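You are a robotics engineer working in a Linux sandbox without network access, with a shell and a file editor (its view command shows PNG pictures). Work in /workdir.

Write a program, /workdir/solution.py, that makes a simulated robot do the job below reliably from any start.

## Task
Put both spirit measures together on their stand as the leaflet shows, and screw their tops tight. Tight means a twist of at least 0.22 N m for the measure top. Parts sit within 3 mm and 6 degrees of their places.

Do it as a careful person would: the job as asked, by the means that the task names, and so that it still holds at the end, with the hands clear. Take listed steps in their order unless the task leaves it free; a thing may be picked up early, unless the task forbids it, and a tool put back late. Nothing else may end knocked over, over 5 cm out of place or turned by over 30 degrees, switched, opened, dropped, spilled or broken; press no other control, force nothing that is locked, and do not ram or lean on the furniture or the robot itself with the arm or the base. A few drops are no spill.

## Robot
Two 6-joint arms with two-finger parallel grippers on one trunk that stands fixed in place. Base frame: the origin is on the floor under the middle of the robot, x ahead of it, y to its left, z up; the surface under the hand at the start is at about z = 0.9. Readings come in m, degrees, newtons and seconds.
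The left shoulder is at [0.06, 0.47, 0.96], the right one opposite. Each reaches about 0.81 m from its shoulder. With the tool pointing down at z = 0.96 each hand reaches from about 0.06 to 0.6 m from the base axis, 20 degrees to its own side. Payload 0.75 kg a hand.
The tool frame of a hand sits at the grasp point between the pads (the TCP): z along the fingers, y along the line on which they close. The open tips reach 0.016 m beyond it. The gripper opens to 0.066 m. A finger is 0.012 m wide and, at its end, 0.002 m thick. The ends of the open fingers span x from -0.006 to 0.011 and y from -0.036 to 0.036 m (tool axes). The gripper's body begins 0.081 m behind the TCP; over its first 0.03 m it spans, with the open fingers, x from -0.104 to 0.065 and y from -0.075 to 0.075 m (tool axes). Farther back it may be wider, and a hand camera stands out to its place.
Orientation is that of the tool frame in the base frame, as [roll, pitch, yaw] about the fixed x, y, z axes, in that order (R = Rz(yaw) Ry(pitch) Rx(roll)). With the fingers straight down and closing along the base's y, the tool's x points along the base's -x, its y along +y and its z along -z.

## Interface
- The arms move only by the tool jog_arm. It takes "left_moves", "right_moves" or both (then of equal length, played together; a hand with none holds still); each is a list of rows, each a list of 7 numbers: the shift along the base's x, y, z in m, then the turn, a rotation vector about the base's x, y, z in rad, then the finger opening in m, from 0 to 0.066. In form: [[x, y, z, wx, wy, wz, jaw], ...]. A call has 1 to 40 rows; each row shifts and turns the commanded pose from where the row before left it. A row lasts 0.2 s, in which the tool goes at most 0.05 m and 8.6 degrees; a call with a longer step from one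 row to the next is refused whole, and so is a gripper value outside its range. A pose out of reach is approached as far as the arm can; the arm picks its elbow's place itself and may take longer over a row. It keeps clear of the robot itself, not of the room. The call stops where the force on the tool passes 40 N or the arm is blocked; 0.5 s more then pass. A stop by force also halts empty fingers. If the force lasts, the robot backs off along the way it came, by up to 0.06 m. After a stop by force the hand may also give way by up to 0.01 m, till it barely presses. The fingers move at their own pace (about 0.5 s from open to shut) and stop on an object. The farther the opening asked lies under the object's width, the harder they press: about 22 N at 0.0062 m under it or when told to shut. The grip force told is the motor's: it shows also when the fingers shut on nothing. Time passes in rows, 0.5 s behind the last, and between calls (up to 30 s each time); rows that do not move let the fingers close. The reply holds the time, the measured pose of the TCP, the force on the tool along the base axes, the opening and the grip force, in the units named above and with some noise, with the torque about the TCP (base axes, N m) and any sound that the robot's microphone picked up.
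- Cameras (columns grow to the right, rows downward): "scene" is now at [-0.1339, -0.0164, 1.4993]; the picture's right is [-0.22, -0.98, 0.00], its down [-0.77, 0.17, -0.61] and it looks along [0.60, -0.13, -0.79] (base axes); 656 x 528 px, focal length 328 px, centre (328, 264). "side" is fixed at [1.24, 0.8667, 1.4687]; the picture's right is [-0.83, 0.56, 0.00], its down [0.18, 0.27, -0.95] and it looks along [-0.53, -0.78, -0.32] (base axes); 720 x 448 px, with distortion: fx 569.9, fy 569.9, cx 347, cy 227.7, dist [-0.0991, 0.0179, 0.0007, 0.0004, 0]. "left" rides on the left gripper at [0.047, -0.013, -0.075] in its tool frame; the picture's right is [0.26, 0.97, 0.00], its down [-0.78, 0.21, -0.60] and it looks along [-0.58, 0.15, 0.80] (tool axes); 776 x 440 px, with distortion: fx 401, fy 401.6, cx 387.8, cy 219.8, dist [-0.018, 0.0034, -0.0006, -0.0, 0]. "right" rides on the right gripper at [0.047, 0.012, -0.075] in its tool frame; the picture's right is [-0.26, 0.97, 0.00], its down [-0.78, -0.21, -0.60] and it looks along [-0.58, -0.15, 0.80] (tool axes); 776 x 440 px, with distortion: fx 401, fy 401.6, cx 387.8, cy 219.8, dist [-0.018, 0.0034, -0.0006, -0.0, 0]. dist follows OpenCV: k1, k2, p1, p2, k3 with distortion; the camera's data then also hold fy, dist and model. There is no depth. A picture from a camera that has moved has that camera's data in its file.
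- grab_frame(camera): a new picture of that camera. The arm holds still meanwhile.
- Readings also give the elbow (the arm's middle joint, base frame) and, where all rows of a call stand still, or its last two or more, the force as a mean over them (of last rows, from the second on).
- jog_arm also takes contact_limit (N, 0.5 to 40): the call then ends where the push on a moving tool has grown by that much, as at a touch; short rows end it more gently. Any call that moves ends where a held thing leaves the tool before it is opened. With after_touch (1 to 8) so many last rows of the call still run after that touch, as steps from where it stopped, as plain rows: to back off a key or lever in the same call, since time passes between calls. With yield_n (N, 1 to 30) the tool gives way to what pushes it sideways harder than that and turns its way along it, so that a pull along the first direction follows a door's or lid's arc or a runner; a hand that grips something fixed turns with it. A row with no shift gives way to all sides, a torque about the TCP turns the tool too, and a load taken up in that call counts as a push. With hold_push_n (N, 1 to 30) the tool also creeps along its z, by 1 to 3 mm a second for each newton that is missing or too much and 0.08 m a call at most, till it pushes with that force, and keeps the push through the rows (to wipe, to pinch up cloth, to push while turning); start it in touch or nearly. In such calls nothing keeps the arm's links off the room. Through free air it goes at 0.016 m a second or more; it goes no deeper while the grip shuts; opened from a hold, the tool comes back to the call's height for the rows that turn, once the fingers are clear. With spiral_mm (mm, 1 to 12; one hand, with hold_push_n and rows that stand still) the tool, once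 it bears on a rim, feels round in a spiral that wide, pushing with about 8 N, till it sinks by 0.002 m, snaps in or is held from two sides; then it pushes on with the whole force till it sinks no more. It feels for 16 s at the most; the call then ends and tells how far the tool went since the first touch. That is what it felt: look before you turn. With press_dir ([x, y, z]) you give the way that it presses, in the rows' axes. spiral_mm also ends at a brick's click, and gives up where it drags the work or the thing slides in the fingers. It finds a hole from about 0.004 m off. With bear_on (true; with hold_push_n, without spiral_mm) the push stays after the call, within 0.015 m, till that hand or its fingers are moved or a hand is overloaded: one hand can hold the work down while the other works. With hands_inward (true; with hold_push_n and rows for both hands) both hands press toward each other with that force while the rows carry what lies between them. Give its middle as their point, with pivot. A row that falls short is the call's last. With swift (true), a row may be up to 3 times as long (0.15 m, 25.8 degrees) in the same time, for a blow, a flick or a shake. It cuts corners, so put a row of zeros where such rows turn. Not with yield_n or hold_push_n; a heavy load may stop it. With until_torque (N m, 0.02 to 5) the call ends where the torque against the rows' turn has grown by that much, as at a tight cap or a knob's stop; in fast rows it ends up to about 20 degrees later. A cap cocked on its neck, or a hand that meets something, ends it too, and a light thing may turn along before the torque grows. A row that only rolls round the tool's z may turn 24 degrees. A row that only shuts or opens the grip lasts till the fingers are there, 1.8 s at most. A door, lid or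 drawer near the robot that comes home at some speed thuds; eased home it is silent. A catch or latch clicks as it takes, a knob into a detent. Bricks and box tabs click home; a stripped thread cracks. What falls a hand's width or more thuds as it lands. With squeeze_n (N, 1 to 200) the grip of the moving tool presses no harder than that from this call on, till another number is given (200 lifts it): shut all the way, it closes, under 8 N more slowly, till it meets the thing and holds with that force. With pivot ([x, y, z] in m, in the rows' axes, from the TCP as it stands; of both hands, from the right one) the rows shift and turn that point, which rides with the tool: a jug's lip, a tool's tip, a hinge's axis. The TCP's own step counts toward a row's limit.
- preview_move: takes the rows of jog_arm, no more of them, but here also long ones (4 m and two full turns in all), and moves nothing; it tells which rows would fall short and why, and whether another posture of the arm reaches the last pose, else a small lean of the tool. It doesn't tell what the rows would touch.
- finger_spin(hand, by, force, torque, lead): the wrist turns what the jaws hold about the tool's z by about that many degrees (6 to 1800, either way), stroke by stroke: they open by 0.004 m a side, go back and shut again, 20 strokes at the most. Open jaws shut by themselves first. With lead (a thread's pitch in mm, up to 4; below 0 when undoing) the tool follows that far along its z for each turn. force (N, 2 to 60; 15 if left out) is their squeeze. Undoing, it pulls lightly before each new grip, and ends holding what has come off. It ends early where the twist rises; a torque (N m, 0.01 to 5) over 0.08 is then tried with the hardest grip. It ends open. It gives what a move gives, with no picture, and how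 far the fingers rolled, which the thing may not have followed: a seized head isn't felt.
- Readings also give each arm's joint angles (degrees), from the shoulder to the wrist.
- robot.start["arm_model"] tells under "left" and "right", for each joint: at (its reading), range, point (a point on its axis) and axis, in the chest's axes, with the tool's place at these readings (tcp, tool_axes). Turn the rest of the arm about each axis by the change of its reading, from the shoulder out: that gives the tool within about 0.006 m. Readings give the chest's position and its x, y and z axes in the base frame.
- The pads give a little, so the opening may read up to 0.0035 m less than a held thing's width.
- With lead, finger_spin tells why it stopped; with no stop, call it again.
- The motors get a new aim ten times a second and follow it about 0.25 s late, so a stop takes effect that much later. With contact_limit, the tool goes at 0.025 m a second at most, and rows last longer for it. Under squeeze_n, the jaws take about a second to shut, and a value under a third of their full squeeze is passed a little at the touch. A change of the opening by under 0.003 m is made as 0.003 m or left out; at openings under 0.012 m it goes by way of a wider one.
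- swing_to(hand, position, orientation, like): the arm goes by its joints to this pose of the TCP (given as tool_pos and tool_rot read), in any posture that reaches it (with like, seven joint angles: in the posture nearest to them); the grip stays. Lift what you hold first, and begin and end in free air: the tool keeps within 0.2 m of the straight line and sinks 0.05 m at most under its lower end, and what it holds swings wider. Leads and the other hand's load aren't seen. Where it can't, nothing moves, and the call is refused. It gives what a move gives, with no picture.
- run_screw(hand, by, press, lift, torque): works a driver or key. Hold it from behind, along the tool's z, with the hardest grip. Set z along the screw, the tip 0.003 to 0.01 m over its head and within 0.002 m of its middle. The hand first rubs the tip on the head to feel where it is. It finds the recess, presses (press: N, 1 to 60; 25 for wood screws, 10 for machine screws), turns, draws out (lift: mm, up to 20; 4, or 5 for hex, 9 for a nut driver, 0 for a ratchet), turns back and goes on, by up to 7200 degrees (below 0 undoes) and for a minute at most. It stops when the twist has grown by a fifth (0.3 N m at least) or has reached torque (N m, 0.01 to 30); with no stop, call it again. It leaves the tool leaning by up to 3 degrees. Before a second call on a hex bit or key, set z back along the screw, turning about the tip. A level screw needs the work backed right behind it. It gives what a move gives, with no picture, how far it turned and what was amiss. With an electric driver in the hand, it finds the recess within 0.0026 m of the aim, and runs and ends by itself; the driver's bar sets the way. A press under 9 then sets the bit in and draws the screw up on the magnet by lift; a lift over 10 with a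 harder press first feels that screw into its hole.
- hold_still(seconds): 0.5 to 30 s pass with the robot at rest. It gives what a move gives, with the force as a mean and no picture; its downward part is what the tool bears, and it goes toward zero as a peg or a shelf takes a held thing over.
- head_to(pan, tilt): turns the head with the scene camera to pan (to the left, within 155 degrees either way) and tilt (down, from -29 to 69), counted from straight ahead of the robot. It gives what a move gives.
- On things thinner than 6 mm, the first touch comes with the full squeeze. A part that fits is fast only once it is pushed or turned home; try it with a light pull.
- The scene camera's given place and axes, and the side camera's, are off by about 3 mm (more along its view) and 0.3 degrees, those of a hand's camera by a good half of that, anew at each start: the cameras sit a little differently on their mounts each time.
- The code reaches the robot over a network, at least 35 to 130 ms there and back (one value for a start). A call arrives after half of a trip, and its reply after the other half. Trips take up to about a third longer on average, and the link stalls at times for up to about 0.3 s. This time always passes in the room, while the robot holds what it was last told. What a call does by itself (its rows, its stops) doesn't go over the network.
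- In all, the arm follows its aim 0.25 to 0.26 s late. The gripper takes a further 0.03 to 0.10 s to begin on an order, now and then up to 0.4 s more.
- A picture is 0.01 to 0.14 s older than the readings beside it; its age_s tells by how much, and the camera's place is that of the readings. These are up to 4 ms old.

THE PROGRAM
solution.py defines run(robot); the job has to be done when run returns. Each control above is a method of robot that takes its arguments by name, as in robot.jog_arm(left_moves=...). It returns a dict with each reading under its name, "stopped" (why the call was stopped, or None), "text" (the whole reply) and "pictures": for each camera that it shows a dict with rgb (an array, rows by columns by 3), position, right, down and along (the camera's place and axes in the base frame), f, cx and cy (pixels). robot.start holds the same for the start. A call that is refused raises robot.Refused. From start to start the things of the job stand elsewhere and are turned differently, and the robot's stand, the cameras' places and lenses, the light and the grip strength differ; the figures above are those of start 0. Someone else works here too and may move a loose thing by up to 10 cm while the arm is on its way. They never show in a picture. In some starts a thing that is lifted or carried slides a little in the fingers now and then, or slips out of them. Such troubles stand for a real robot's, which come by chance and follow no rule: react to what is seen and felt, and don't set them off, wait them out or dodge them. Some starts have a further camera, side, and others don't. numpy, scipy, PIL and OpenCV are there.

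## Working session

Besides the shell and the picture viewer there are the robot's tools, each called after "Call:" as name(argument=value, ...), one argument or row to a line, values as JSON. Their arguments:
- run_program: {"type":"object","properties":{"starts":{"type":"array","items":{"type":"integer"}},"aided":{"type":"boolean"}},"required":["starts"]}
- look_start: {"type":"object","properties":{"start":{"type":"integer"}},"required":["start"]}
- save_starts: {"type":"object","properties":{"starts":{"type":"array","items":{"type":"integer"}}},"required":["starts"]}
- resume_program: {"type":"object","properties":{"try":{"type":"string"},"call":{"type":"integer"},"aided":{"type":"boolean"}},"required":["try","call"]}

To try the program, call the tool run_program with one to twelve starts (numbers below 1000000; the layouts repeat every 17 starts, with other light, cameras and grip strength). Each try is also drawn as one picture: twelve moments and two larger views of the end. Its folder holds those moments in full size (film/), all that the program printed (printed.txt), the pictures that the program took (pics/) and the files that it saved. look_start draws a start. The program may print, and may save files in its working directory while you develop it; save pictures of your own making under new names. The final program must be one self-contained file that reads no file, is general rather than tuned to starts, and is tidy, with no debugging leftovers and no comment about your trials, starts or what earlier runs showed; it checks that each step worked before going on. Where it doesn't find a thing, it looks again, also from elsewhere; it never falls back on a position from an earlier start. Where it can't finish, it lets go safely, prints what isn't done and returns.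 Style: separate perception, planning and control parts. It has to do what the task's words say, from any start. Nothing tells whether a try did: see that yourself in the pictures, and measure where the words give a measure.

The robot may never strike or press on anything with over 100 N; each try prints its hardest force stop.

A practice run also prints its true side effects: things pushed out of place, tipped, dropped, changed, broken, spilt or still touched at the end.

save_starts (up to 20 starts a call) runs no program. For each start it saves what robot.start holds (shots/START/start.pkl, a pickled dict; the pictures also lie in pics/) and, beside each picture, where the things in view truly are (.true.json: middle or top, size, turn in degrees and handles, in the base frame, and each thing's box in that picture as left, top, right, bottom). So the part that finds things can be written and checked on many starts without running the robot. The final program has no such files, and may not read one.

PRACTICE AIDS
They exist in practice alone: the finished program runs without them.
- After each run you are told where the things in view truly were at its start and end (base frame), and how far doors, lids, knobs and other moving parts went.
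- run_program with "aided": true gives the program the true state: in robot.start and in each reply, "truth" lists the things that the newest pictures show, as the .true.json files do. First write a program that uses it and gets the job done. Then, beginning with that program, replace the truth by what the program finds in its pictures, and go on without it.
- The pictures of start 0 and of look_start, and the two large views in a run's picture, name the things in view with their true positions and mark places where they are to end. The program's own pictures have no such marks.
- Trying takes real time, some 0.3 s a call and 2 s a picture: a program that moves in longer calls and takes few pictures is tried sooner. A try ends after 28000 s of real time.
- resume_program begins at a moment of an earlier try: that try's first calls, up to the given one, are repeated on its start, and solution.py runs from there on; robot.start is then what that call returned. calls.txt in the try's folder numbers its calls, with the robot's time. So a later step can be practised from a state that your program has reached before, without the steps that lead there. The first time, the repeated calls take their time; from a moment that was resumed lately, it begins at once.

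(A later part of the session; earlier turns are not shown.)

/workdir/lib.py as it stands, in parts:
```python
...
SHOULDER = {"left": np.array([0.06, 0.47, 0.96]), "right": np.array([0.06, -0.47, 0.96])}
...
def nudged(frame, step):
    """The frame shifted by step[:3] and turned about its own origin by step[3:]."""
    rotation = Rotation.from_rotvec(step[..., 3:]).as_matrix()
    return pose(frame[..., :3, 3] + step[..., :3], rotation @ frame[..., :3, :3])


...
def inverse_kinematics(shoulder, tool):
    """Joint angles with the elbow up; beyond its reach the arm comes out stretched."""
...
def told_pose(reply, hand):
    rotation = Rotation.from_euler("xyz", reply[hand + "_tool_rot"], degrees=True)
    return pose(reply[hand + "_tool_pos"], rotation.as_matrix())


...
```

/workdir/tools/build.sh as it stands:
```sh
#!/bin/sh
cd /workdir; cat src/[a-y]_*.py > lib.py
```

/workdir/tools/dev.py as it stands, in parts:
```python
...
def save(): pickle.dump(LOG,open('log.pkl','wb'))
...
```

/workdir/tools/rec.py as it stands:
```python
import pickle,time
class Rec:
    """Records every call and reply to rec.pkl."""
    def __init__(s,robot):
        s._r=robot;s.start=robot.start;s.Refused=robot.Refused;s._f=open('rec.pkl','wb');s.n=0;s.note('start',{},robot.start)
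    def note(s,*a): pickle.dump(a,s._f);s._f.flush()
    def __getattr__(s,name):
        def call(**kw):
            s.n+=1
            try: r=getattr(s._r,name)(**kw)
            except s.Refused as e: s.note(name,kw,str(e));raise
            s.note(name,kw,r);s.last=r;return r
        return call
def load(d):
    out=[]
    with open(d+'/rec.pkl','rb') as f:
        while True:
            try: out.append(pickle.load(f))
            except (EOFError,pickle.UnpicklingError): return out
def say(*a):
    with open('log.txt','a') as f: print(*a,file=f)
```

Call:
run_program(
  starts=[0,1,2,3,4,5,6,7,8,9,10,11],
  aided=true,
)

```text
start 0: the program ran to its end; ended at 69 s after 50 calls; force stops 0; side effects: none; picture: runs/013_start0/film.png
truly, at the start (base frame, m): measure stand middle [0.395, -0.03, 0.976], turned -90.0 degrees; push bar middle [0.273, -0.088, 0.906], turned 91.0 degrees; spring middle [0.292, 0.034, 0.909], turned -45.0 degrees; valve body middle [0.406, -0.276, 0.913], turned 10.0 degrees; seal ring middle [0.446, -0.445, 0.915], turned -83.0 degrees; plunger middle [0.331, -0.056, 0.91], turned -19.0 degrees; short chamber middle [0.373, 0.24, 0.921], turned -84.0 degrees; cork collar middle [0.421, -0.34, 0.91], turned 56.0 degrees; push bar middle [0.295, 0.147, 0.906], turned 103.0 degrees; spring middle [0.458, -0.049, 0.909], turned 164.0 degrees; valve body middle [0.299, -0.445, 0.913], turned 28.0 degrees; seal ring middle [0.455, -0.52, 0.915], turned -83.0 degrees; plunger middle [0.375, 0.136, 0.91], turned 156.0 degrees; tall chamber middle [0.318, -0.314, 0.934], turned -174.0 degrees; cork collar middle [0.373, -0.537, 0.91], turned 13.0 degrees; measure top middle [0.321, -0.196, 0.918], turned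 18.0 degrees
truly, at the end (base frame, m): measure stand middle [0.395, -0.03, 0.976], turned -90.0 degrees; push bar middle [0.273, -0.088, 0.906], turned 91.0 degrees; spring middle [0.292, 0.034, 0.909], turned -45.0 degrees; valve body middle [0.406, -0.276, 0.913], turned 10.0 degrees; seal ring middle [0.446, -0.445, 0.915], turned -83.0 degrees; plunger middle [0.331, -0.056, 0.91], turned -19.0 degrees; short chamber middle [0.373, 0.24, 0.921], turned -84.0 degrees; cork collar middle [0.421, -0.34, 0.91], turned 56.0 degrees; push bar middle [0.295, 0.147, 0.906], turned 103.0 degrees; spring middle [0.458, -0.049, 0.909], turned 164.0 degrees; valve body middle [0.299, -0.445, 0.913], turned 28.0 degrees; seal ring middle [0.455, -0.52, 0.915], turned -83.0 degrees; plunger middle [0.375, 0.136, 0.91], turned 156.0 degrees; tall chamber middle [0.318, -0.314, 0.934], turned -174.0 degrees; cork collar middle [0.373, -0.537, 0.91], turned 13.0 degrees; measure top middle [0.321, -0.196, 0.918], turned 18.0 degrees

start 1: the program ran to its end; ended at 73 s after 56 calls; force stops 0; side effects: none; picture: runs/013_start1/film.png
truly, at the start (base frame, m): measure stand middle [0.408, 0.075, 0.976], turned -93.0 degrees; push bar middle [0.471, -0.092, 0.906], turned 142.0 degrees; spring middle [0.324, 0.171, 0.909], turned 9.0 degrees; valve body middle [0.511, -0.578, 0.913], turned 144.0 degrees; seal ring middle [0.516, -0.387, 0.915], turned -88.0 degrees; plunger middle [0.5, 0.266, 0.91], turned 158.0 degrees; short chamber middle [0.493, 0.209, 0.921], turned -34.0 degrees; cork collar middle [0.386, -0.159, 0.91], turned 99.0 degrees; push bar middle [0.311, 0.063, 0.906], turned -72.0 degrees; spring middle [0.347,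 0.317, 0.909], turned 36.0 degrees; valve body middle [0.336, -0.431, 0.913], turned -58.0 degrees; seal ring middle [0.519, -0.462, 0.915], turned -88.0 degrees; plunger middle [0.423, 0.347, 0.91], turned 165.0 degrees; tall chamber middle [0.415, -0.325, 0.934], turned -42.0 degrees; cork collar middle [0.383, -0.233, 0.91], turned 25.0 degrees; measure top middle [0.333, -0.351, 0.918], turned -49.0 degrees
truly, at the end (base frame, m): measure stand middle [0.408, 0.075, 0.976], turned -93.0 degrees; push bar middle [0.471, -0.092, 0.906], turned 142.0 degrees; spring middle [0.324, 0.171, 0.909], turned 9.0 degrees; valve body middle [0.511, -0.578, 0.913], turned 144.0 degrees; seal ring middle [0.516, -0.387, 0.915], turned -88.0 degrees; plunger middle [0.5, 0.266, 0.91], turned 158.0 degrees; short chamber middle [0.493, 0.209, 0.921], turned -34.0 degrees; cork collar middle [0.386, -0.159, 0.91], turned 99.0 degrees; push bar middle [0.311, 0.063, 0.906], turned -72.0 degrees; spring middle [0.347, 0.317, 0.909], turned 36.0 degrees; valve body middle [0.336, -0.431, 0.913], turned -58.0 degrees; seal ring middle [0.519, -0.462, 0.915], turned -88.0 degrees; plunger middle [0.423, 0.347, 0.91], turned 165.0 degrees; tall chamber middle [0.415, -0.325, 0.934], turned -42.0 degrees; cork collar middle [0.383, -0.233, 0.91], turned 25.0 degrees; measure top middle [0.333, -0.351, 0.918], turned -49.0 degrees

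start 2: the program ran to its end; ended at 74 s after 59 calls; force stops 0; side effects: none; picture: runs/013_start2/film.png
truly, at the start (base frame, m): measure stand middle [0.395, -0.045, 0.976], turned -91.0 degrees; push bar middle [0.283, 0.136, 0.906], turned -87.0 degrees; spring middle [0.272, 0.224, 0.909], turned -25.0 degrees; valve body middle [0.289, -0.119, 0.913], turned 124.0 degrees; seal ring middle [0.392, -0.407, 0.915], turned -98.0 degrees; plunger middle [0.415, 0.317, 0.91], turned 98.0 degrees; short chamber middle [0.364, 0.113, 0.921], turned 38.0 degrees; cork collar middle [0.476, -0.493, 0.91], turned 11.0 degrees; push bar middle [0.346, 0.231, 0.906], turned 144.0 degrees; spring middle [0.31, 0.038, 0.909], turned -104.0 degrees; valve body middle [0.333, -0.215, 0.913], turned 150.0 degrees; seal ring middle [0.381, -0.482, 0.915], turned -98.0 degrees; plunger middle [0.415, 0.401, 0.91], turned 81.0 degrees; tall chamber middle [0.451, -0.306, 0.934], turned -97.0 degrees; cork collar middle [0.275, -0.239, 0.91], turned 97.0 degrees; measure top middle [0.297, -0.344, 0.918], turned 135.0 degrees
truly, at the end (base frame, m): measure stand middle [0.395, -0.045, 0.976], turned -91.0 degrees; push bar middle [0.283, 0.136, 0.906], turned -87.0 degrees; spring middle [0.272, 0.224, 0.909], turned -25.0 degrees; valve body middle [0.289, -0.119, 0.913], turned 124.0 degrees; seal ring middle [0.392, -0.407, 0.915], turned -98.0 degrees; plunger middle [0.415, 0.317, 0.91], turned 98.0 degrees; short chamber middle [0.364, 0.113, 0.921], turned 38.0 degrees; cork collar middle [0.476, -0.493, 0.91], turned 11.0 degrees; push bar middle [0.346, 0.231, 0.906], turned 144.0 degrees; spring middle [0.31, 0.038, 0.909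], turned -104.0 degrees; valve body middle [0.333, -0.215, 0.913], turned 150.0 degrees; seal ring middle [0.381, -0.482, 0.915], turned -98.0 degrees; plunger middle [0.415, 0.401, 0.91], turned 81.0 degrees; tall chamber middle [0.451, -0.306, 0.934], turned -97.0 degrees; cork collar middle [0.275, -0.239, 0.91], turned 97.0 degrees; measure top middle [0.297, -0.344, 0.918], turned 135.0 degrees

start 3: the program ran to its end; ended at 70 s after 57 calls; force stops 0; side effects: none; picture: runs/013_start3/film.png
truly, at the start (base frame, m): measure stand middle [0.56, 0.067, 0.976], turned -82.0 degrees; push bar middle [0.577, 0.421, 0.906], turned 13.0 degrees; spring middle [0.478, 0.063, 0.909], turned -160.0 degrees; valve body middle [0.636, -0.435, 0.913], turned -163.0 degrees; seal ring middle [0.537, -0.32, 0.915], turned -103.0 degrees; plunger middle [0.425, -0.079, 0.91], turned 97.0 degrees; short chamber middle [0.496, 0.212, 0.921], turned 78.0 degrees; cork collar middle [0.442, -0.167, 0.91], turned -172.0 degrees; push bar middle [0.428, 0.118, 0.906], turned -77.0 degrees; spring middle [0.479, 0.12, 0.909], turned 3.0 degrees; valve body middle [0.434, -0.23, 0.913], turned 3.0 degrees; seal ring middle [0.519, -0.393, 0.915], turned -103.0 degrees; plunger middle [0.523, 0.303, 0.91], turned -34.0 degrees; tall chamber middle [0.599, -0.174, 0.934], turned 106.0 degrees; cork collar middle [0.424, -0.371, 0.91], turned 165.0 degrees; measure top middle [0.492, -0.474, 0.918], turned -101.0 degrees
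truly, at the end (base frame, m): measure stand middle [0.56, 0.067, 0.976], turned -82.0 degrees; push bar middle [0.577, 0.421, 0.906], turned 13.0 degrees; spring middle [0.478, 0.063, 0.909], turned -160.0 degrees; valve body middle [0.636, -0.435, 0.913], turned -163.0 degrees; seal ring middle [0.537, -0.32, 0.915], turned -103.0 degrees; plunger middle [0.425, -0.079, 0.91], turned 97.0 degrees; short chamber middle [0.496, 0.212, 0.921], turned 78.0 degrees; cork collar middle [0.442, -0.167, 0.91], turned -172.0 degrees; push bar middle [0.428, 0.118, 0.906], turned -77.0 degrees; spring middle [0.479, 0.12, 0.909], turned 3.0 degrees; valve body middle [0.434, -0.23, 0.913], turned 3.0 degrees; seal ring middle [0.519, -0.393, 0.915], turned -103.0 degrees; plunger middle [0.523, 0.303, 0.91], turned -34.0 degrees; tall chamber middle [0.599, -0.174, 0.934], turned 106.0 degrees; cork collar middle [0.424, -0.371, 0.91], turned 165.0 degrees; measure top middle [0.492, -0.474, 0.918], turned -101.0 degrees

start 4: the program ran to its end; ended at 70 s after 52 calls; force stops 0; side effects: none; picture: runs/013_start4/film.png
truly, at the start (base frame, m): measure stand middle [0.393, 0.022, 0.976], turned 101.0 degrees; push bar middle [0.29, -0.003, 0.906], turned 107.0 degrees; spring middle [0.302, 0.281, 0.909], turned 26.0 degrees; valve body middle [0.288, -0.38, 0.913], turned 178.0 degrees; seal ring middle [0.469, -0.411, 0.915], turned -76.0 degrees; plunger middle [0.267, 0.135, 0.91], turned -117.0 degrees; short chamber middle [0.385, 0.299, 0.921], turned 102.0 degrees; cork collar middle [0.353, -0.513, 0.91], turned 37.0 degrees; push bar middle [0.327, -0.261, 0.906], turned 132.0 degrees; spring middle [0.327, 0.226, 0.909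], turned -13.0 degrees; valve body middle [0.438, -0.179, 0.913], turned 65.0 degrees; seal ring middle [0.486, -0.484, 0.915], turned -76.0 degrees; plunger middle [0.326, 0.165, 0.91], turned -125.0 degrees; tall chamber middle [0.357, -0.15, 0.934], turned 163.0 degrees; cork collar middle [0.251, -0.483, 0.91], turned 35.0 degrees; measure top middle [0.499, -0.572, 0.918], turned -51.0 degrees
truly, at the end (base frame, m): measure stand middle [0.393, 0.022, 0.976], turned 101.0 degrees; push bar middle [0.29, -0.003, 0.906], turned 107.0 degrees; spring middle [0.302, 0.281, 0.909], turned 26.0 degrees; valve body middle [0.288, -0.38, 0.913], turned 178.0 degrees; seal ring middle [0.469, -0.411, 0.915], turned -76.0 degrees; plunger middle [0.267, 0.135, 0.91], turned -117.0 degrees; short chamber middle [0.385, 0.299, 0.921], turned 102.0 degrees; cork collar middle [0.353, -0.513, 0.91], turned 37.0 degrees; push bar middle [0.327, -0.261, 0.906], turned 132.0 degrees; spring middle [0.327, 0.226, 0.909], turned -13.0 degrees; valve body middle [0.438, -0.179, 0.913], turned 65.0 degrees; seal ring middle [0.486, -0.484, 0.915], turned -76.0 degrees; plunger middle [0.326, 0.165, 0.91], turned -125.0 degrees; tall chamber middle [0.357, -0.15, 0.934], turned 163.0 degrees; cork collar middle [0.251, -0.483, 0.91], turned 35.0 degrees; measure top middle [0.499, -0.572, 0.918], turned -51.0 degrees

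start 5: the program ran to its end; ended at 69 s after 51 calls; force stops 0; side effects: none; picture: runs/013_start5/film.png
truly, at the start (base frame, m): measure stand middle [0.459, -0.036, 0.976], turned -95.0 degrees; push bar middle [0.351, 0.01, 0.906], turned -100.0 degrees; spring middle [0.43, 0.219, 0.909], turned -159.0 degrees; valve body middle [0.444, -0.32, 0.913], turned -130.0 degrees; seal ring middle [0.437, -0.394, 0.915], turned -107.0 degrees; plunger middle [0.34, 0.262, 0.91], turned -130.0 degrees; short chamber middle [0.349, 0.142, 0.921], turned -89.0 degrees; cork collar middle [0.482, -0.541, 0.91], turned 32.0 degrees; push bar middle [0.363, -0.19, 0.906], turned 83.0 degrees; spring middle [0.343, -0.058, 0.909], turned -2.0 degrees; valve body middle [0.519, -0.479, 0.913], turned -104.0 degrees; seal ring middle [0.415, -0.466, 0.915], turned -107.0 degrees; plunger middle [0.497, 0.289, 0.91], turned 98.0 degrees; tall chamber middle [0.33, -0.37, 0.934], turned 10.0 degrees; cork collar middle [0.436, -0.595, 0.91], turned -31.0 degrees; measure top middle [0.48, -0.213, 0.918], turned 116.0 degrees
truly, at the end (base frame, m): measure stand middle [0.459, -0.036, 0.976], turned -95.0 degrees; push bar middle [0.351, 0.01, 0.906], turned -100.0 degrees; spring middle [0.43, 0.219, 0.909], turned -159.0 degrees; valve body middle [0.444, -0.32, 0.913], turned -130.0 degrees; seal ring middle [0.437, -0.394, 0.915], turned -107.0 degrees; plunger middle [0.34, 0.262, 0.91], turned -130.0 degrees; short chamber middle [0.349, 0.142, 0.921], turned -89.0 degrees; cork collar middle [0.482, -0.541, 0.91], turned 32.0 degrees; push bar middle [0.363, -0.19, 0.906], turned 83.0 degrees; spring middle [0.343, -0.058, 0.909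], turned -2.0 degrees; valve body middle [0.519, -0.479, 0.913], turned -104.0 degrees; seal ring middle [0.415, -0.466, 0.915], turned -107.0 degrees; plunger middle [0.497, 0.289, 0.91], turned 98.0 degrees; tall chamber middle [0.33, -0.37, 0.934], turned 10.0 degrees; cork collar middle [0.436, -0.595, 0.91], turned -31.0 degrees; measure top middle [0.48, -0.213, 0.918], turned 116.0 degrees

start 6: the program ran to its end; ended at 73 s after 54 calls; force stops 0; side effects: none; picture: runs/013_start6/film.png
truly, at the start (base frame, m): measure stand middle [0.387, 0.065, 0.976], turned -86.0 degrees; push bar middle [0.273, 0.044, 0.906], turned 67.0 degrees; spring middle [0.337, 0.279, 0.909], turned 91.0 degrees; valve body middle [0.455, -0.525, 0.913], turned 45.0 degrees; seal ring middle [0.409, -0.351, 0.915], turned -96.0 degrees; plunger middle [0.349, -0.068, 0.91], turned 1.0 degrees; short chamber middle [0.29, 0.256, 0.921], turned 81.0 degrees; cork collar middle [0.271, -0.526, 0.91], turned 22.0 degrees; push bar middle [0.426, 0.216, 0.906], turned -38.0 degrees; spring middle [0.304, 0.174, 0.909], turned 97.0 degrees; valve body middle [0.325, -0.297, 0.913], turned 76.0 degrees; seal ring middle [0.402, -0.426, 0.915], turned -96.0 degrees; plunger middle [0.449, 0.303, 0.91], turned 14.0 degrees; tall chamber middle [0.277, -0.056, 0.934], turned -116.0 degrees; cork collar middle [0.269, -0.293, 0.91], turned -72.0 degrees; measure top middle [0.355, -0.503, 0.918], turned -93.0 degrees
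truly, at the end (base frame, m): measure stand middle [0.387, 0.065, 0.976], turned -86.0 degrees; push bar middle [0.273, 0.044, 0.906], turned 67.0 degrees; spring middle [0.337, 0.279, 0.909], turned 91.0 degrees; valve body middle [0.455, -0.525, 0.913], turned 45.0 degrees; seal ring middle [0.409, -0.351, 0.915], turned -96.0 degrees; plunger middle [0.349, -0.068, 0.91], turned 1.0 degrees; short chamber middle [0.29, 0.256, 0.921], turned 81.0 degrees; cork collar middle [0.271, -0.526, 0.91], turned 22.0 degrees; push bar middle [0.426, 0.216, 0.906], turned -38.0 degrees; spring middle [0.304, 0.174, 0.909], turned 97.0 degrees; valve body middle [0.325, -0.297, 0.913], turned 76.0 degrees; seal ring middle [0.402, -0.426, 0.915], turned -96.0 degrees; plunger middle [0.449, 0.303, 0.91], turned 14.0 degrees; tall chamber middle [0.277, -0.056, 0.934], turned -116.0 degrees; cork collar middle [0.269, -0.293, 0.91], turned -72.0 degrees; measure top middle [0.355, -0.503, 0.918], turned -93.0 degrees

start 7: the program ran to its end; ended at 79 s after 60 calls; force stops 0; side effects: none; picture: runs/013_start7/film.png
truly, at the start (base frame, m): measure stand middle [0.407, -0.019, 0.976], turned -91.0 degrees; push bar middle [0.387, 0.135, 0.906], turned -166.0 degrees; spring middle [0.448, 0.189, 0.909], turned 46.0 degrees; valve body middle [0.382, -0.418, 0.913], turned -172.0 degrees; seal ring middle [0.473, -0.437, 0.915], turned -83.0 degrees; plunger middle [0.279, 0.325, 0.91], turned 152.0 degrees; short chamber middle [0.392, 0.355, 0.921], turned 40.0 degrees; cork collar middle [0.284, -0.354, 0.91], turned 48.0 degrees; push bar middle [0.309, -0.08, 0.906], turned -43.0 degrees; spring middle [0.313, 0.182, 0.909],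 turned 78.0 degrees; valve body middle [0.403, -0.218, 0.913], turned 13.0 degrees; seal ring middle [0.482, -0.511, 0.915], turned -83.0 degrees; plunger middle [0.386, 0.238, 0.91], turned -18.0 degrees; tall chamber middle [0.286, -0.556, 0.934], turned 17.0 degrees; cork collar middle [0.277, -0.442, 0.91], turned -160.0 degrees; measure top middle [0.435, -0.302, 0.918], turned -129.0 degrees
truly, at the end (base frame, m): measure stand middle [0.407, -0.019, 0.976], turned -91.0 degrees; push bar middle [0.387, 0.135, 0.906], turned -166.0 degrees; spring middle [0.448, 0.189, 0.909], turned 46.0 degrees; valve body middle [0.382, -0.418, 0.913], turned -172.0 degrees; seal ring middle [0.473, -0.437, 0.915], turned -83.0 degrees; plunger middle [0.279, 0.325, 0.91], turned 152.0 degrees; short chamber middle [0.392, 0.355, 0.921], turned 40.0 degrees; cork collar middle [0.284, -0.354, 0.91], turned 48.0 degrees; push bar middle [0.309, -0.08, 0.906], turned -43.0 degrees; spring middle [0.313, 0.182, 0.909], turned 78.0 degrees; valve body middle [0.403, -0.218, 0.913], turned 13.0 degrees; seal ring middle [0.482, -0.511, 0.915], turned -83.0 degrees; plunger middle [0.386, 0.238, 0.91], turned -18.0 degrees; tall chamber middle [0.286, -0.556, 0.934], turned 17.0 degrees; cork collar middle [0.277, -0.442, 0.91], turned -160.0 degrees; measure top middle [0.435, -0.302, 0.918], turned -129.0 degrees

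start 8: the program ran to its end; ended at 68 s after 53 calls; force stops 0; side effects: none; picture: runs/013_start8/film.png
truly, at the start (base frame, m): measure stand middle [0.421, -0.023, 0.976], turned 93.0 degrees; push bar middle [0.309, 0.153, 0.906], turned -86.0 degrees; spring middle [0.34, 0.081, 0.909], turned 93.0 degrees; valve body middle [0.433, -0.282, 0.913], turned 5.0 degrees; seal ring middle [0.45, -0.46, 0.915], turned -104.0 degrees; plunger middle [0.418, 0.172, 0.91], turned 26.0 degrees; short chamber middle [0.312, 0.296, 0.921], turned 152.0 degrees; cork collar middle [0.457, -0.358, 0.91], turned 167.0 degrees; push bar middle [0.33, -0.01, 0.906], turned 125.0 degrees; spring middle [0.362, 0.151, 0.909], turned 37.0 degrees; valve body middle [0.282, -0.591, 0.913], turned -17.0 degrees; seal ring middle [0.433, -0.533, 0.915], turned -104.0 degrees; plunger middle [0.398, -0.175, 0.91], turned 51.0 degrees; tall chamber middle [0.471, -0.609, 0.934], turned 5.0 degrees; cork collar middle [0.346, -0.176, 0.91], turned 177.0 degrees; measure top middle [0.305, -0.288, 0.918], turned 70.0 degrees
truly, at the end (base frame, m): measure stand middle [0.421, -0.023, 0.976], turned 93.0 degrees; push bar middle [0.309, 0.153, 0.906], turned -86.0 degrees; spring middle [0.34, 0.081, 0.909], turned 93.0 degrees; valve body middle [0.433, -0.282, 0.913], turned 5.0 degrees; seal ring middle [0.45, -0.46, 0.915], turned -104.0 degrees; plunger middle [0.418, 0.172, 0.91], turned 26.0 degrees; short chamber middle [0.312, 0.296, 0.921], turned 152.0 degrees; cork collar middle [0.457, -0.358, 0.91], turned 167.0 degrees; push bar middle [0.33, -0.01, 0.906], turned 125.0 degrees; spring middle [0.362, 0.151, 0.909], turned 37.0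 degrees; valve body middle [0.282, -0.591, 0.913], turned -17.0 degrees; seal ring middle [0.433, -0.533, 0.915], turned -104.0 degrees; plunger middle [0.398, -0.175, 0.91], turned 51.0 degrees; tall chamber middle [0.471, -0.609, 0.934], turned 5.0 degrees; cork collar middle [0.346, -0.176, 0.91], turned 177.0 degrees; measure top middle [0.305, -0.288, 0.918], turned 70.0 degrees

start 9: the program ran to its end; ended at 72 s after 54 calls; force stops 0; side effects: none; picture: runs/013_start9/film.png
truly, at the start (base frame, m): measure stand middle [0.383, 0.025, 0.976], turned -97.0 degrees; push bar middle [0.287, 0.024, 0.906], turned -69.0 degrees; spring middle [0.389, 0.223, 0.909], turned 119.0 degrees; valve body middle [0.361, -0.375, 0.913], turned -96.0 degrees; seal ring middle [0.451, -0.419, 0.915], turned -85.0 degrees; plunger middle [0.405, 0.366, 0.91], turned -78.0 degrees; short chamber middle [0.33, 0.203, 0.921], turned -126.0 degrees; cork collar middle [0.443, -0.604, 0.91], turned -88.0 degrees; push bar middle [0.439, -0.156, 0.906], turned 85.0 degrees; spring middle [0.395, 0.309, 0.909], turned -84.0 degrees; valve body middle [0.282, -0.417, 0.913], turned -1.0 degrees; seal ring middle [0.458, -0.494, 0.915], turned -85.0 degrees; plunger middle [0.455, -0.009, 0.91], turned 179.0 degrees; tall chamber middle [0.314, -0.142, 0.934], turned 142.0 degrees; cork collar middle [0.392, -0.17, 0.91], turned -90.0 degrees; measure top middle [0.313, -0.215, 0.918], turned 74.0 degrees
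truly, at the end (base frame, m): measure stand middle [0.383, 0.025, 0.976], turned -97.0 degrees; push bar middle [0.287, 0.024, 0.906], turned -69.0 degrees; spring middle [0.389, 0.223, 0.909], turned 119.0 degrees; valve body middle [0.361, -0.375, 0.913], turned -96.0 degrees; seal ring middle [0.451, -0.419, 0.915], turned -85.0 degrees; plunger middle [0.405, 0.366, 0.91], turned -78.0 degrees; short chamber middle [0.33, 0.203, 0.921], turned -126.0 degrees; cork collar middle [0.443, -0.604, 0.91], turned -88.0 degrees; push bar middle [0.439, -0.156, 0.906], turned 85.0 degrees; spring middle [0.395, 0.309, 0.909], turned -84.0 degrees; valve body middle [0.282, -0.417, 0.913], turned -1.0 degrees; seal ring middle [0.458, -0.494, 0.915], turned -85.0 degrees; plunger middle [0.455, -0.009, 0.91], turned 179.0 degrees; tall chamber middle [0.314, -0.142, 0.934], turned 142.0 degrees; cork collar middle [0.392, -0.17, 0.91], turned -90.0 degrees; measure top middle [0.313, -0.215, 0.918], turned 74.0 degrees

start 10: the program ran to its end; ended at 76 s after 57 calls; force stops 0; side effects: none; picture: runs/013_start10/film.png
truly, at the start (base frame, m): measure stand middle [0.355, 0.031, 0.976], turned -77.0 degrees; push bar middle [0.482, 0.294, 0.906], turned -99.0 degrees; spring middle [0.264, 0.234, 0.909], turned -69.0 degrees; valve body middle [0.423, -0.299, 0.913], turned 5.0 degrees; seal ring middle [0.459, -0.436, 0.915], turned -112.0 degrees; plunger middle [0.27, 0.003, 0.91], turned 173.0 degrees; short chamber middle [0.442, 0.19, 0.921], turned -86.0 degrees; cork collar middle [0.417, -0.133, 0.91], turned 179.0 degrees; push bar middle [0.453, -0.218, 0.906], turned -120.0 degrees; spring middle [0.441, 0.087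, 0.909], turned -126.0 degrees; valve body middle [0.368, -0.201, 0.913], turned 142.0 degrees; seal ring middle [0.431, -0.506, 0.915], turned -112.0 degrees; plunger middle [0.447, 0.004, 0.91], turned -166.0 degrees; tall chamber middle [0.432, -0.361, 0.934], turned -100.0 degrees; cork collar middle [0.29, -0.277, 0.91], turned 74.0 degrees; measure top middle [0.323, -0.44, 0.918], turned -114.0 degrees
truly, at the end (base frame, m): measure stand middle [0.355, 0.031, 0.976], turned -77.0 degrees; push bar middle [0.482, 0.294, 0.906], turned -99.0 degrees; spring middle [0.264, 0.234, 0.909], turned -69.0 degrees; valve body middle [0.423, -0.299, 0.913], turned 5.0 degrees; seal ring middle [0.459, -0.436, 0.915], turned -112.0 degrees; plunger middle [0.27, 0.003, 0.91], turned 173.0 degrees; short chamber middle [0.442, 0.19, 0.921], turned -86.0 degrees; cork collar middle [0.417, -0.133, 0.91], turned 179.0 degrees; push bar middle [0.453, -0.218, 0.906], turned -120.0 degrees; spring middle [0.441, 0.087, 0.909], turned -126.0 degrees; valve body middle [0.368, -0.201, 0.913], turned 142.0 degrees; seal ring middle [0.431, -0.506, 0.915], turned -112.0 degrees; plunger middle [0.447, 0.004, 0.91], turned -166.0 degrees; tall chamber middle [0.432, -0.361, 0.934], turned -100.0 degrees; cork collar middle [0.29, -0.277, 0.91], turned 74.0 degrees; measure top middle [0.323, -0.44, 0.918], turned -114.0 degrees

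start 11: the program ran to its end; ended at 74 s after 51 calls; force stops 0; side effects: none; picture: runs/013_start11/film.png
truly, at the start (base frame, m): measure stand middle [0.458, -0.013, 0.976], turned -90.0 degrees; push bar middle [0.312, -0.203, 0.906], turned -72.0 degrees; spring middle [0.362, 0.177, 0.909], turned -21.0 degrees; valve body middle [0.39, -0.296, 0.913], turned 150.0 degrees; seal ring middle [0.516, -0.458, 0.915], turned -107.0 degrees; plunger middle [0.32, 0.025, 0.91], turned -49.0 degrees; short chamber middle [0.418, 0.168, 0.921], turned 91.0 degrees; cork collar middle [0.344, -0.386, 0.91], turned -113.0 degrees; push bar middle [0.304, -0.061, 0.906], turned -127.0 degrees; spring middle [0.368, -0.114, 0.909], turned 135.0 degrees; valve body middle [0.418, -0.594, 0.913], turned -130.0 degrees; seal ring middle [0.495, -0.529, 0.915], turned -107.0 degrees; plunger middle [0.405, 0.283, 0.91], turned -117.0 degrees; tall chamber middle [0.473, -0.358, 0.934], turned -1.0 degrees; cork collar middle [0.55, -0.595, 0.91], turned 110.0 degrees; measure top middle [0.467, -0.202, 0.918], turned -151.0 degrees
truly, at the end (base frame, m): measure stand middle [0.458, -0.013, 0.976], turned -90.0 degrees; push bar middle [0.312, -0.203, 0.906], turned -72.0 degrees; spring middle [0.362, 0.177, 0.909], turned -21.0 degrees; valve body middle [0.39, -0.296, 0.913], turned 150.0 degrees; seal ring middle [0.516, -0.458, 0.915], turned -107.0 degrees; plunger middle [0.32, 0.025, 0.91], turned -49.0 degrees; short chamber middle [0.418, 0.168, 0.921], turned 91.0 degrees; cork collar middle [0.344, -0.386, 0.91], turned -113.0 degrees; push bar middle [0.304, -0.061, 0.906], turned -127.0 degrees; spring middle [0.368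, -0.114, 0.909], turned 135.0 degrees; valve body middle [0.418, -0.594, 0.913], turned -130.0 degrees; seal ring middle [0.495, -0.529, 0.915], turned -107.0 degrees; plunger middle [0.405, 0.283, 0.91], turned -117.0 degrees; tall chamber middle [0.473, -0.358, 0.934], turned -1.0 degrees; cork collar middle [0.55, -0.595, 0.91], turned 110.0 degrees; measure top middle [0.467, -0.202, 0.918], turned -151.0 degrees
```

```bash
cd /workdir
cat runs/013_start{0,3,7}/log.txt; python - <<'EOF'
import sys; sys.path[:0]=['/workdir','/workdir/tools']
from rec import load
import numpy as np,cv2
from PIL import Image
R=load('runs/013_start4');P=[r['pictures'][kw['camera']]['rgb'] for n,kw,r in R if n=='grab_frame']
ims=[cv2.resize(P[0][60:60+372],(517,293))]+[cv2.resize(p[::-1,::-1],(517,293),interpolation=cv2.INTER_AREA) for p in P[1:3]+P[7:]]
Image.fromarray(np.vstack([np.hstack(ims[i:i+3]) for i in (0,3,6)])).save('view/a.png')
EOF
```

```text
left True 3 [-0.1 -0.1  1.3 -5.  -3.5 -1.3]
left True 2 [-0.2 -0.2 -0.1  5.1  0.  -0.5]
left True 3 [ 0.1  0.   1.   3.4 -3.5 -0.9]
right False 5 [ 0.4 -0.3 -0.1 -1.7  0.  -0.4]
right True 2 [-0.3  0.1  0.2 -0.  -1.7  0. ]
right False 5 [ 0.7  1.  -0.1  1.7  1.7  2.2]
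left False 5 [-0.3  0.5  1.4 -1.7  1.7  1.3]
left False 5 [ 0.2 -0.7 -0.3 -5.1 -0.  -1.3]
left False 5 [-0.7 -0.2  0.3  0.  -0.   1.7]
right False 5 [ 0.1  1.3 -2.7  0.   1.7  3.5]
right False 5 [-1.3 -0.6  6.1  5.  -8.7  1.4]
right True 2 [-0.1 -0.1 -0.7 -1.7 -1.7 -0.5]
left False 5 [-1.2  0.4 -0.3 -1.7  1.7 -2.2]
left False 5 [ 0.  -0.6  1.  -3.4 -1.8 -0.9]
left False 5 [ 0.3  0.3  1.4 -3.4 -1.7 -2.6]
right False 5 [ 0.2  1.1 -1.1  0.  -0.  -0. ]
right False 5 [ 0.5  0.9  1.3  1.7 -3.5  0.4]
right False 5 [ 0.4  0.4 -0.3  0.   1.7  1.7]
```

View /workdir/view/a.png

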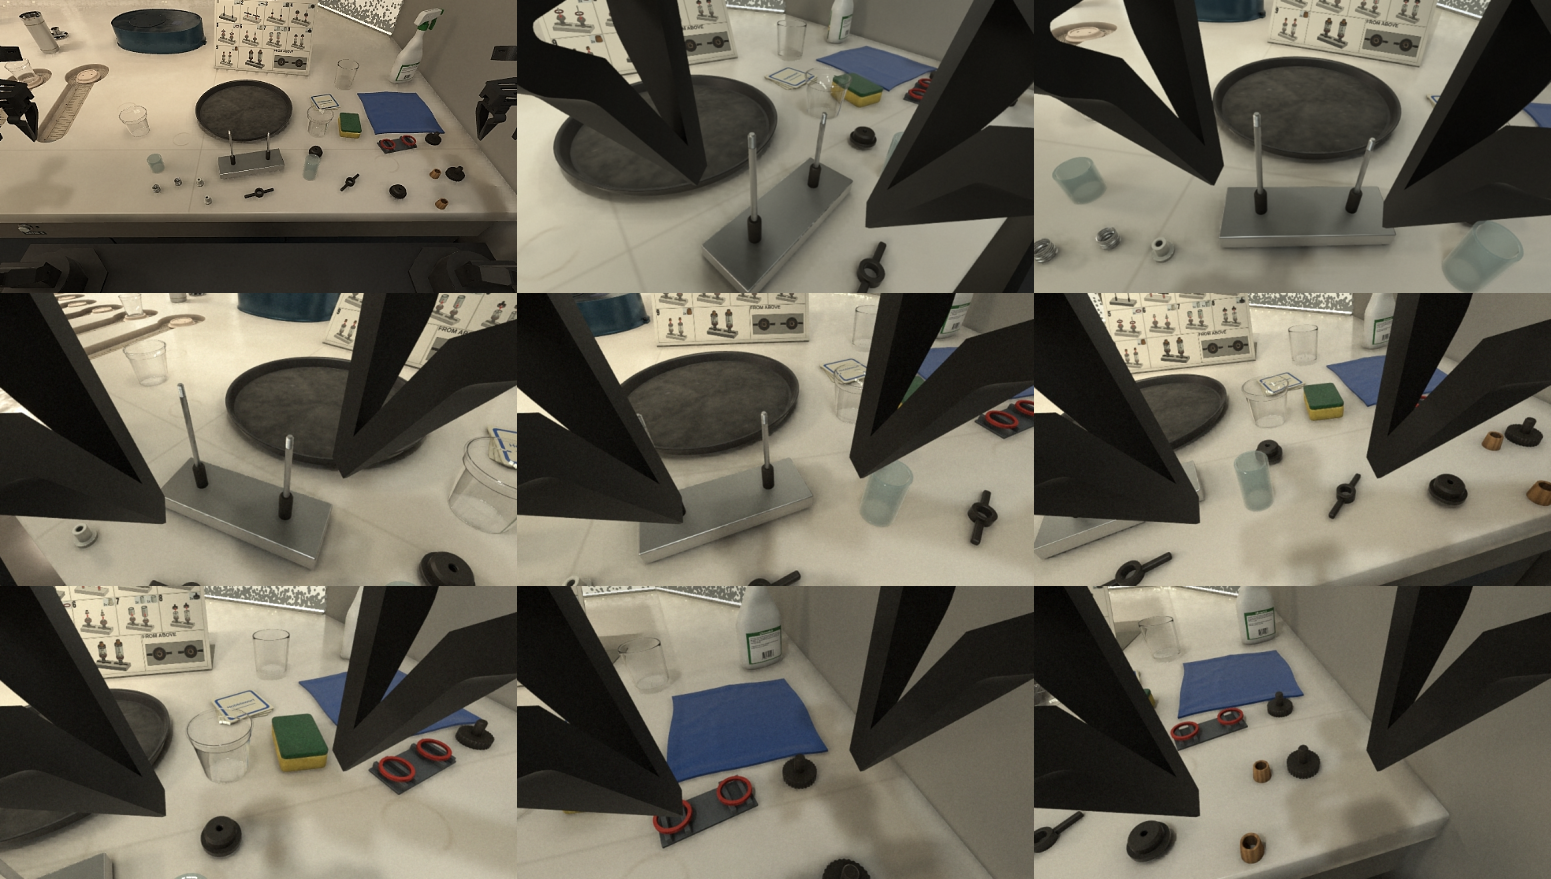

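```bash
cd /workdir; python - <<'EOF'
import sys; sys.path[:0]=['/workdir','/workdir/tools']
from rec import load
from lib import *
np.set_printoptions(precision=1,suppress=True,linewidth=200)
R=load('runs/013_start7');prev=None
for n,kw,r in R:
    if n=='jog_arm' and 'left_moves' in kw:
        m=np.array(kw['left_moves']);T=told_pose(r,'left')
        if len(m)<=2:
            C=nudged(prev,m[:,:6].sum(0));q=lambda T:inverse_kinematics(SHOULDER['left'],T)
            print(len(m),round(r['clock'],1),'cmd',m[:,:3].sum(0)*1000,(q(C)-q(prev))*1000,'got',(T-prev)[:3,3]*1000,(q(T)-q(prev))*1000)
        prev=T
EOF
```

```text
1 24.6 cmd [-2.9  5.7  6.9] [  4.5 -28.5  12.6  -0.8  -0.9   4.4] got [ 1.1  1.1 -0.4] [ 7.1 -0.7  1.6 -6.2 -2.5  6.9]
1 25.4 cmd [-0.4  0.5 -0. ] [ 0.2 -2.3  2.8 -0.  -0.5  0.1] got [0.  0.1 0. ] [ 0.1 -2.   2.6  0.1 -3.2  0. ]
1 26.2 cmd [-0.5  0.4 -0. ] [-0.3 -2.1  2.5  0.1 -0.4 -1.3] got [-0.1  0.1  0. ] [-0.  -0.5  0.6  0.  -0.1 -0. ]
1 27.1 cmd [-0.3  0.3 -0. ] [-0.1 -1.6  1.9  0.  -0.3 -0.8] got [-0.7  1.  -0.1] [ 0.4 -4.2  5.3 -0.1 -1.2  0.2]
1 27.9 cmd [ 2.  -4.9 -7. ] [ -5.   29.  -13.8   0.9   7.6  -2.3] got [-0.8 -0.3  0.2] [-3.4  0.6 -1.4  2.6  3.7 -1.6]
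1 28.7 cmd [ 1.3 -4.2 -0. ] [ -6.2  14.3 -17.    3.1   5.   -5.6] got [ 1.7 -3.1  1.2] [ -1.5  11.4 -17.7  -1.    5.2  -0.3]
1 29.5 cmd [-0.6 -1.5 -0. ] [-4.   2.6 -3.1  0.7  1.2 -3.8] got [-0.1 -1.7  0.2] [-3.3  4.2 -5.8  0.6  2.1 -3. ]
1 30.4 cmd [-2.8  3.   3.9] [ -0.4 -19.3  11.4  -0.   -2.4  -0.4] got [-0.8 -0.4  0.3] [-4.3 -1.6  1.5  4.2 -0.5 -2.6]
1 31.2 cmd [1.2 1.7 3.2] [ 6.9 -8.8  0.9 -3.4 -6.1  5.8] got [ 0.3 -0.2 -0.2] [ 0.6  0.7 -0.1 -0.6 -1.3 -2.9]
1 32.0 cmd [ 0.1  0.8 -0. ] [ 1.6 -1.9  2.3 -0.3 -0.7  1.4] got [ 0.1  0.2 -0.2] [ 0.6 -0.4  1.1 -0.1 -0.8  0.4]
1 32.8 cmd [ 1.1  4.1 -0. ] [ 9.8 -8.   9.8 -1.6 -3.5  9.2] got [ 0.7  4.2 -0.7] [ 8.6 -8.6 12.7 -0.3 -4.3  7.5]
1 33.6 cmd [ 2.7 -2.7 -2.4] [  0.7  15.8 -11.7  -0.1   1.6   0.8] got [ 0.1 -0.1  0.3] [-0.  -1.1  0.6  0.1 -2.   0.1]
1 34.5 cmd [ 1.1 -0.9 -3.4] [ 0.7  9.5 -0.9 -0.2  0.2  0.7] got [0.8 0.1 0.8] [ 2.   1.7 -4.7 -0.7  2.3  4.3]
1 35.3 cmd [-3.6  1.2  0.7] [ -6.3 -10.8  10.8   2.9   1.   -5.3] got [-0.1  0.2  0.1] [ 0.2 -0.7  0.5 -0.   0.2  0.2]
1 36.1 cmd [-0.8  0.3  0.4] [-1.4 -1.3  0.1  0.6  3.1 -1.4] got [-0.1  0.  -0.1] [ 0.5  0.5 -0.6 -1.4  1.2  0.5]
```

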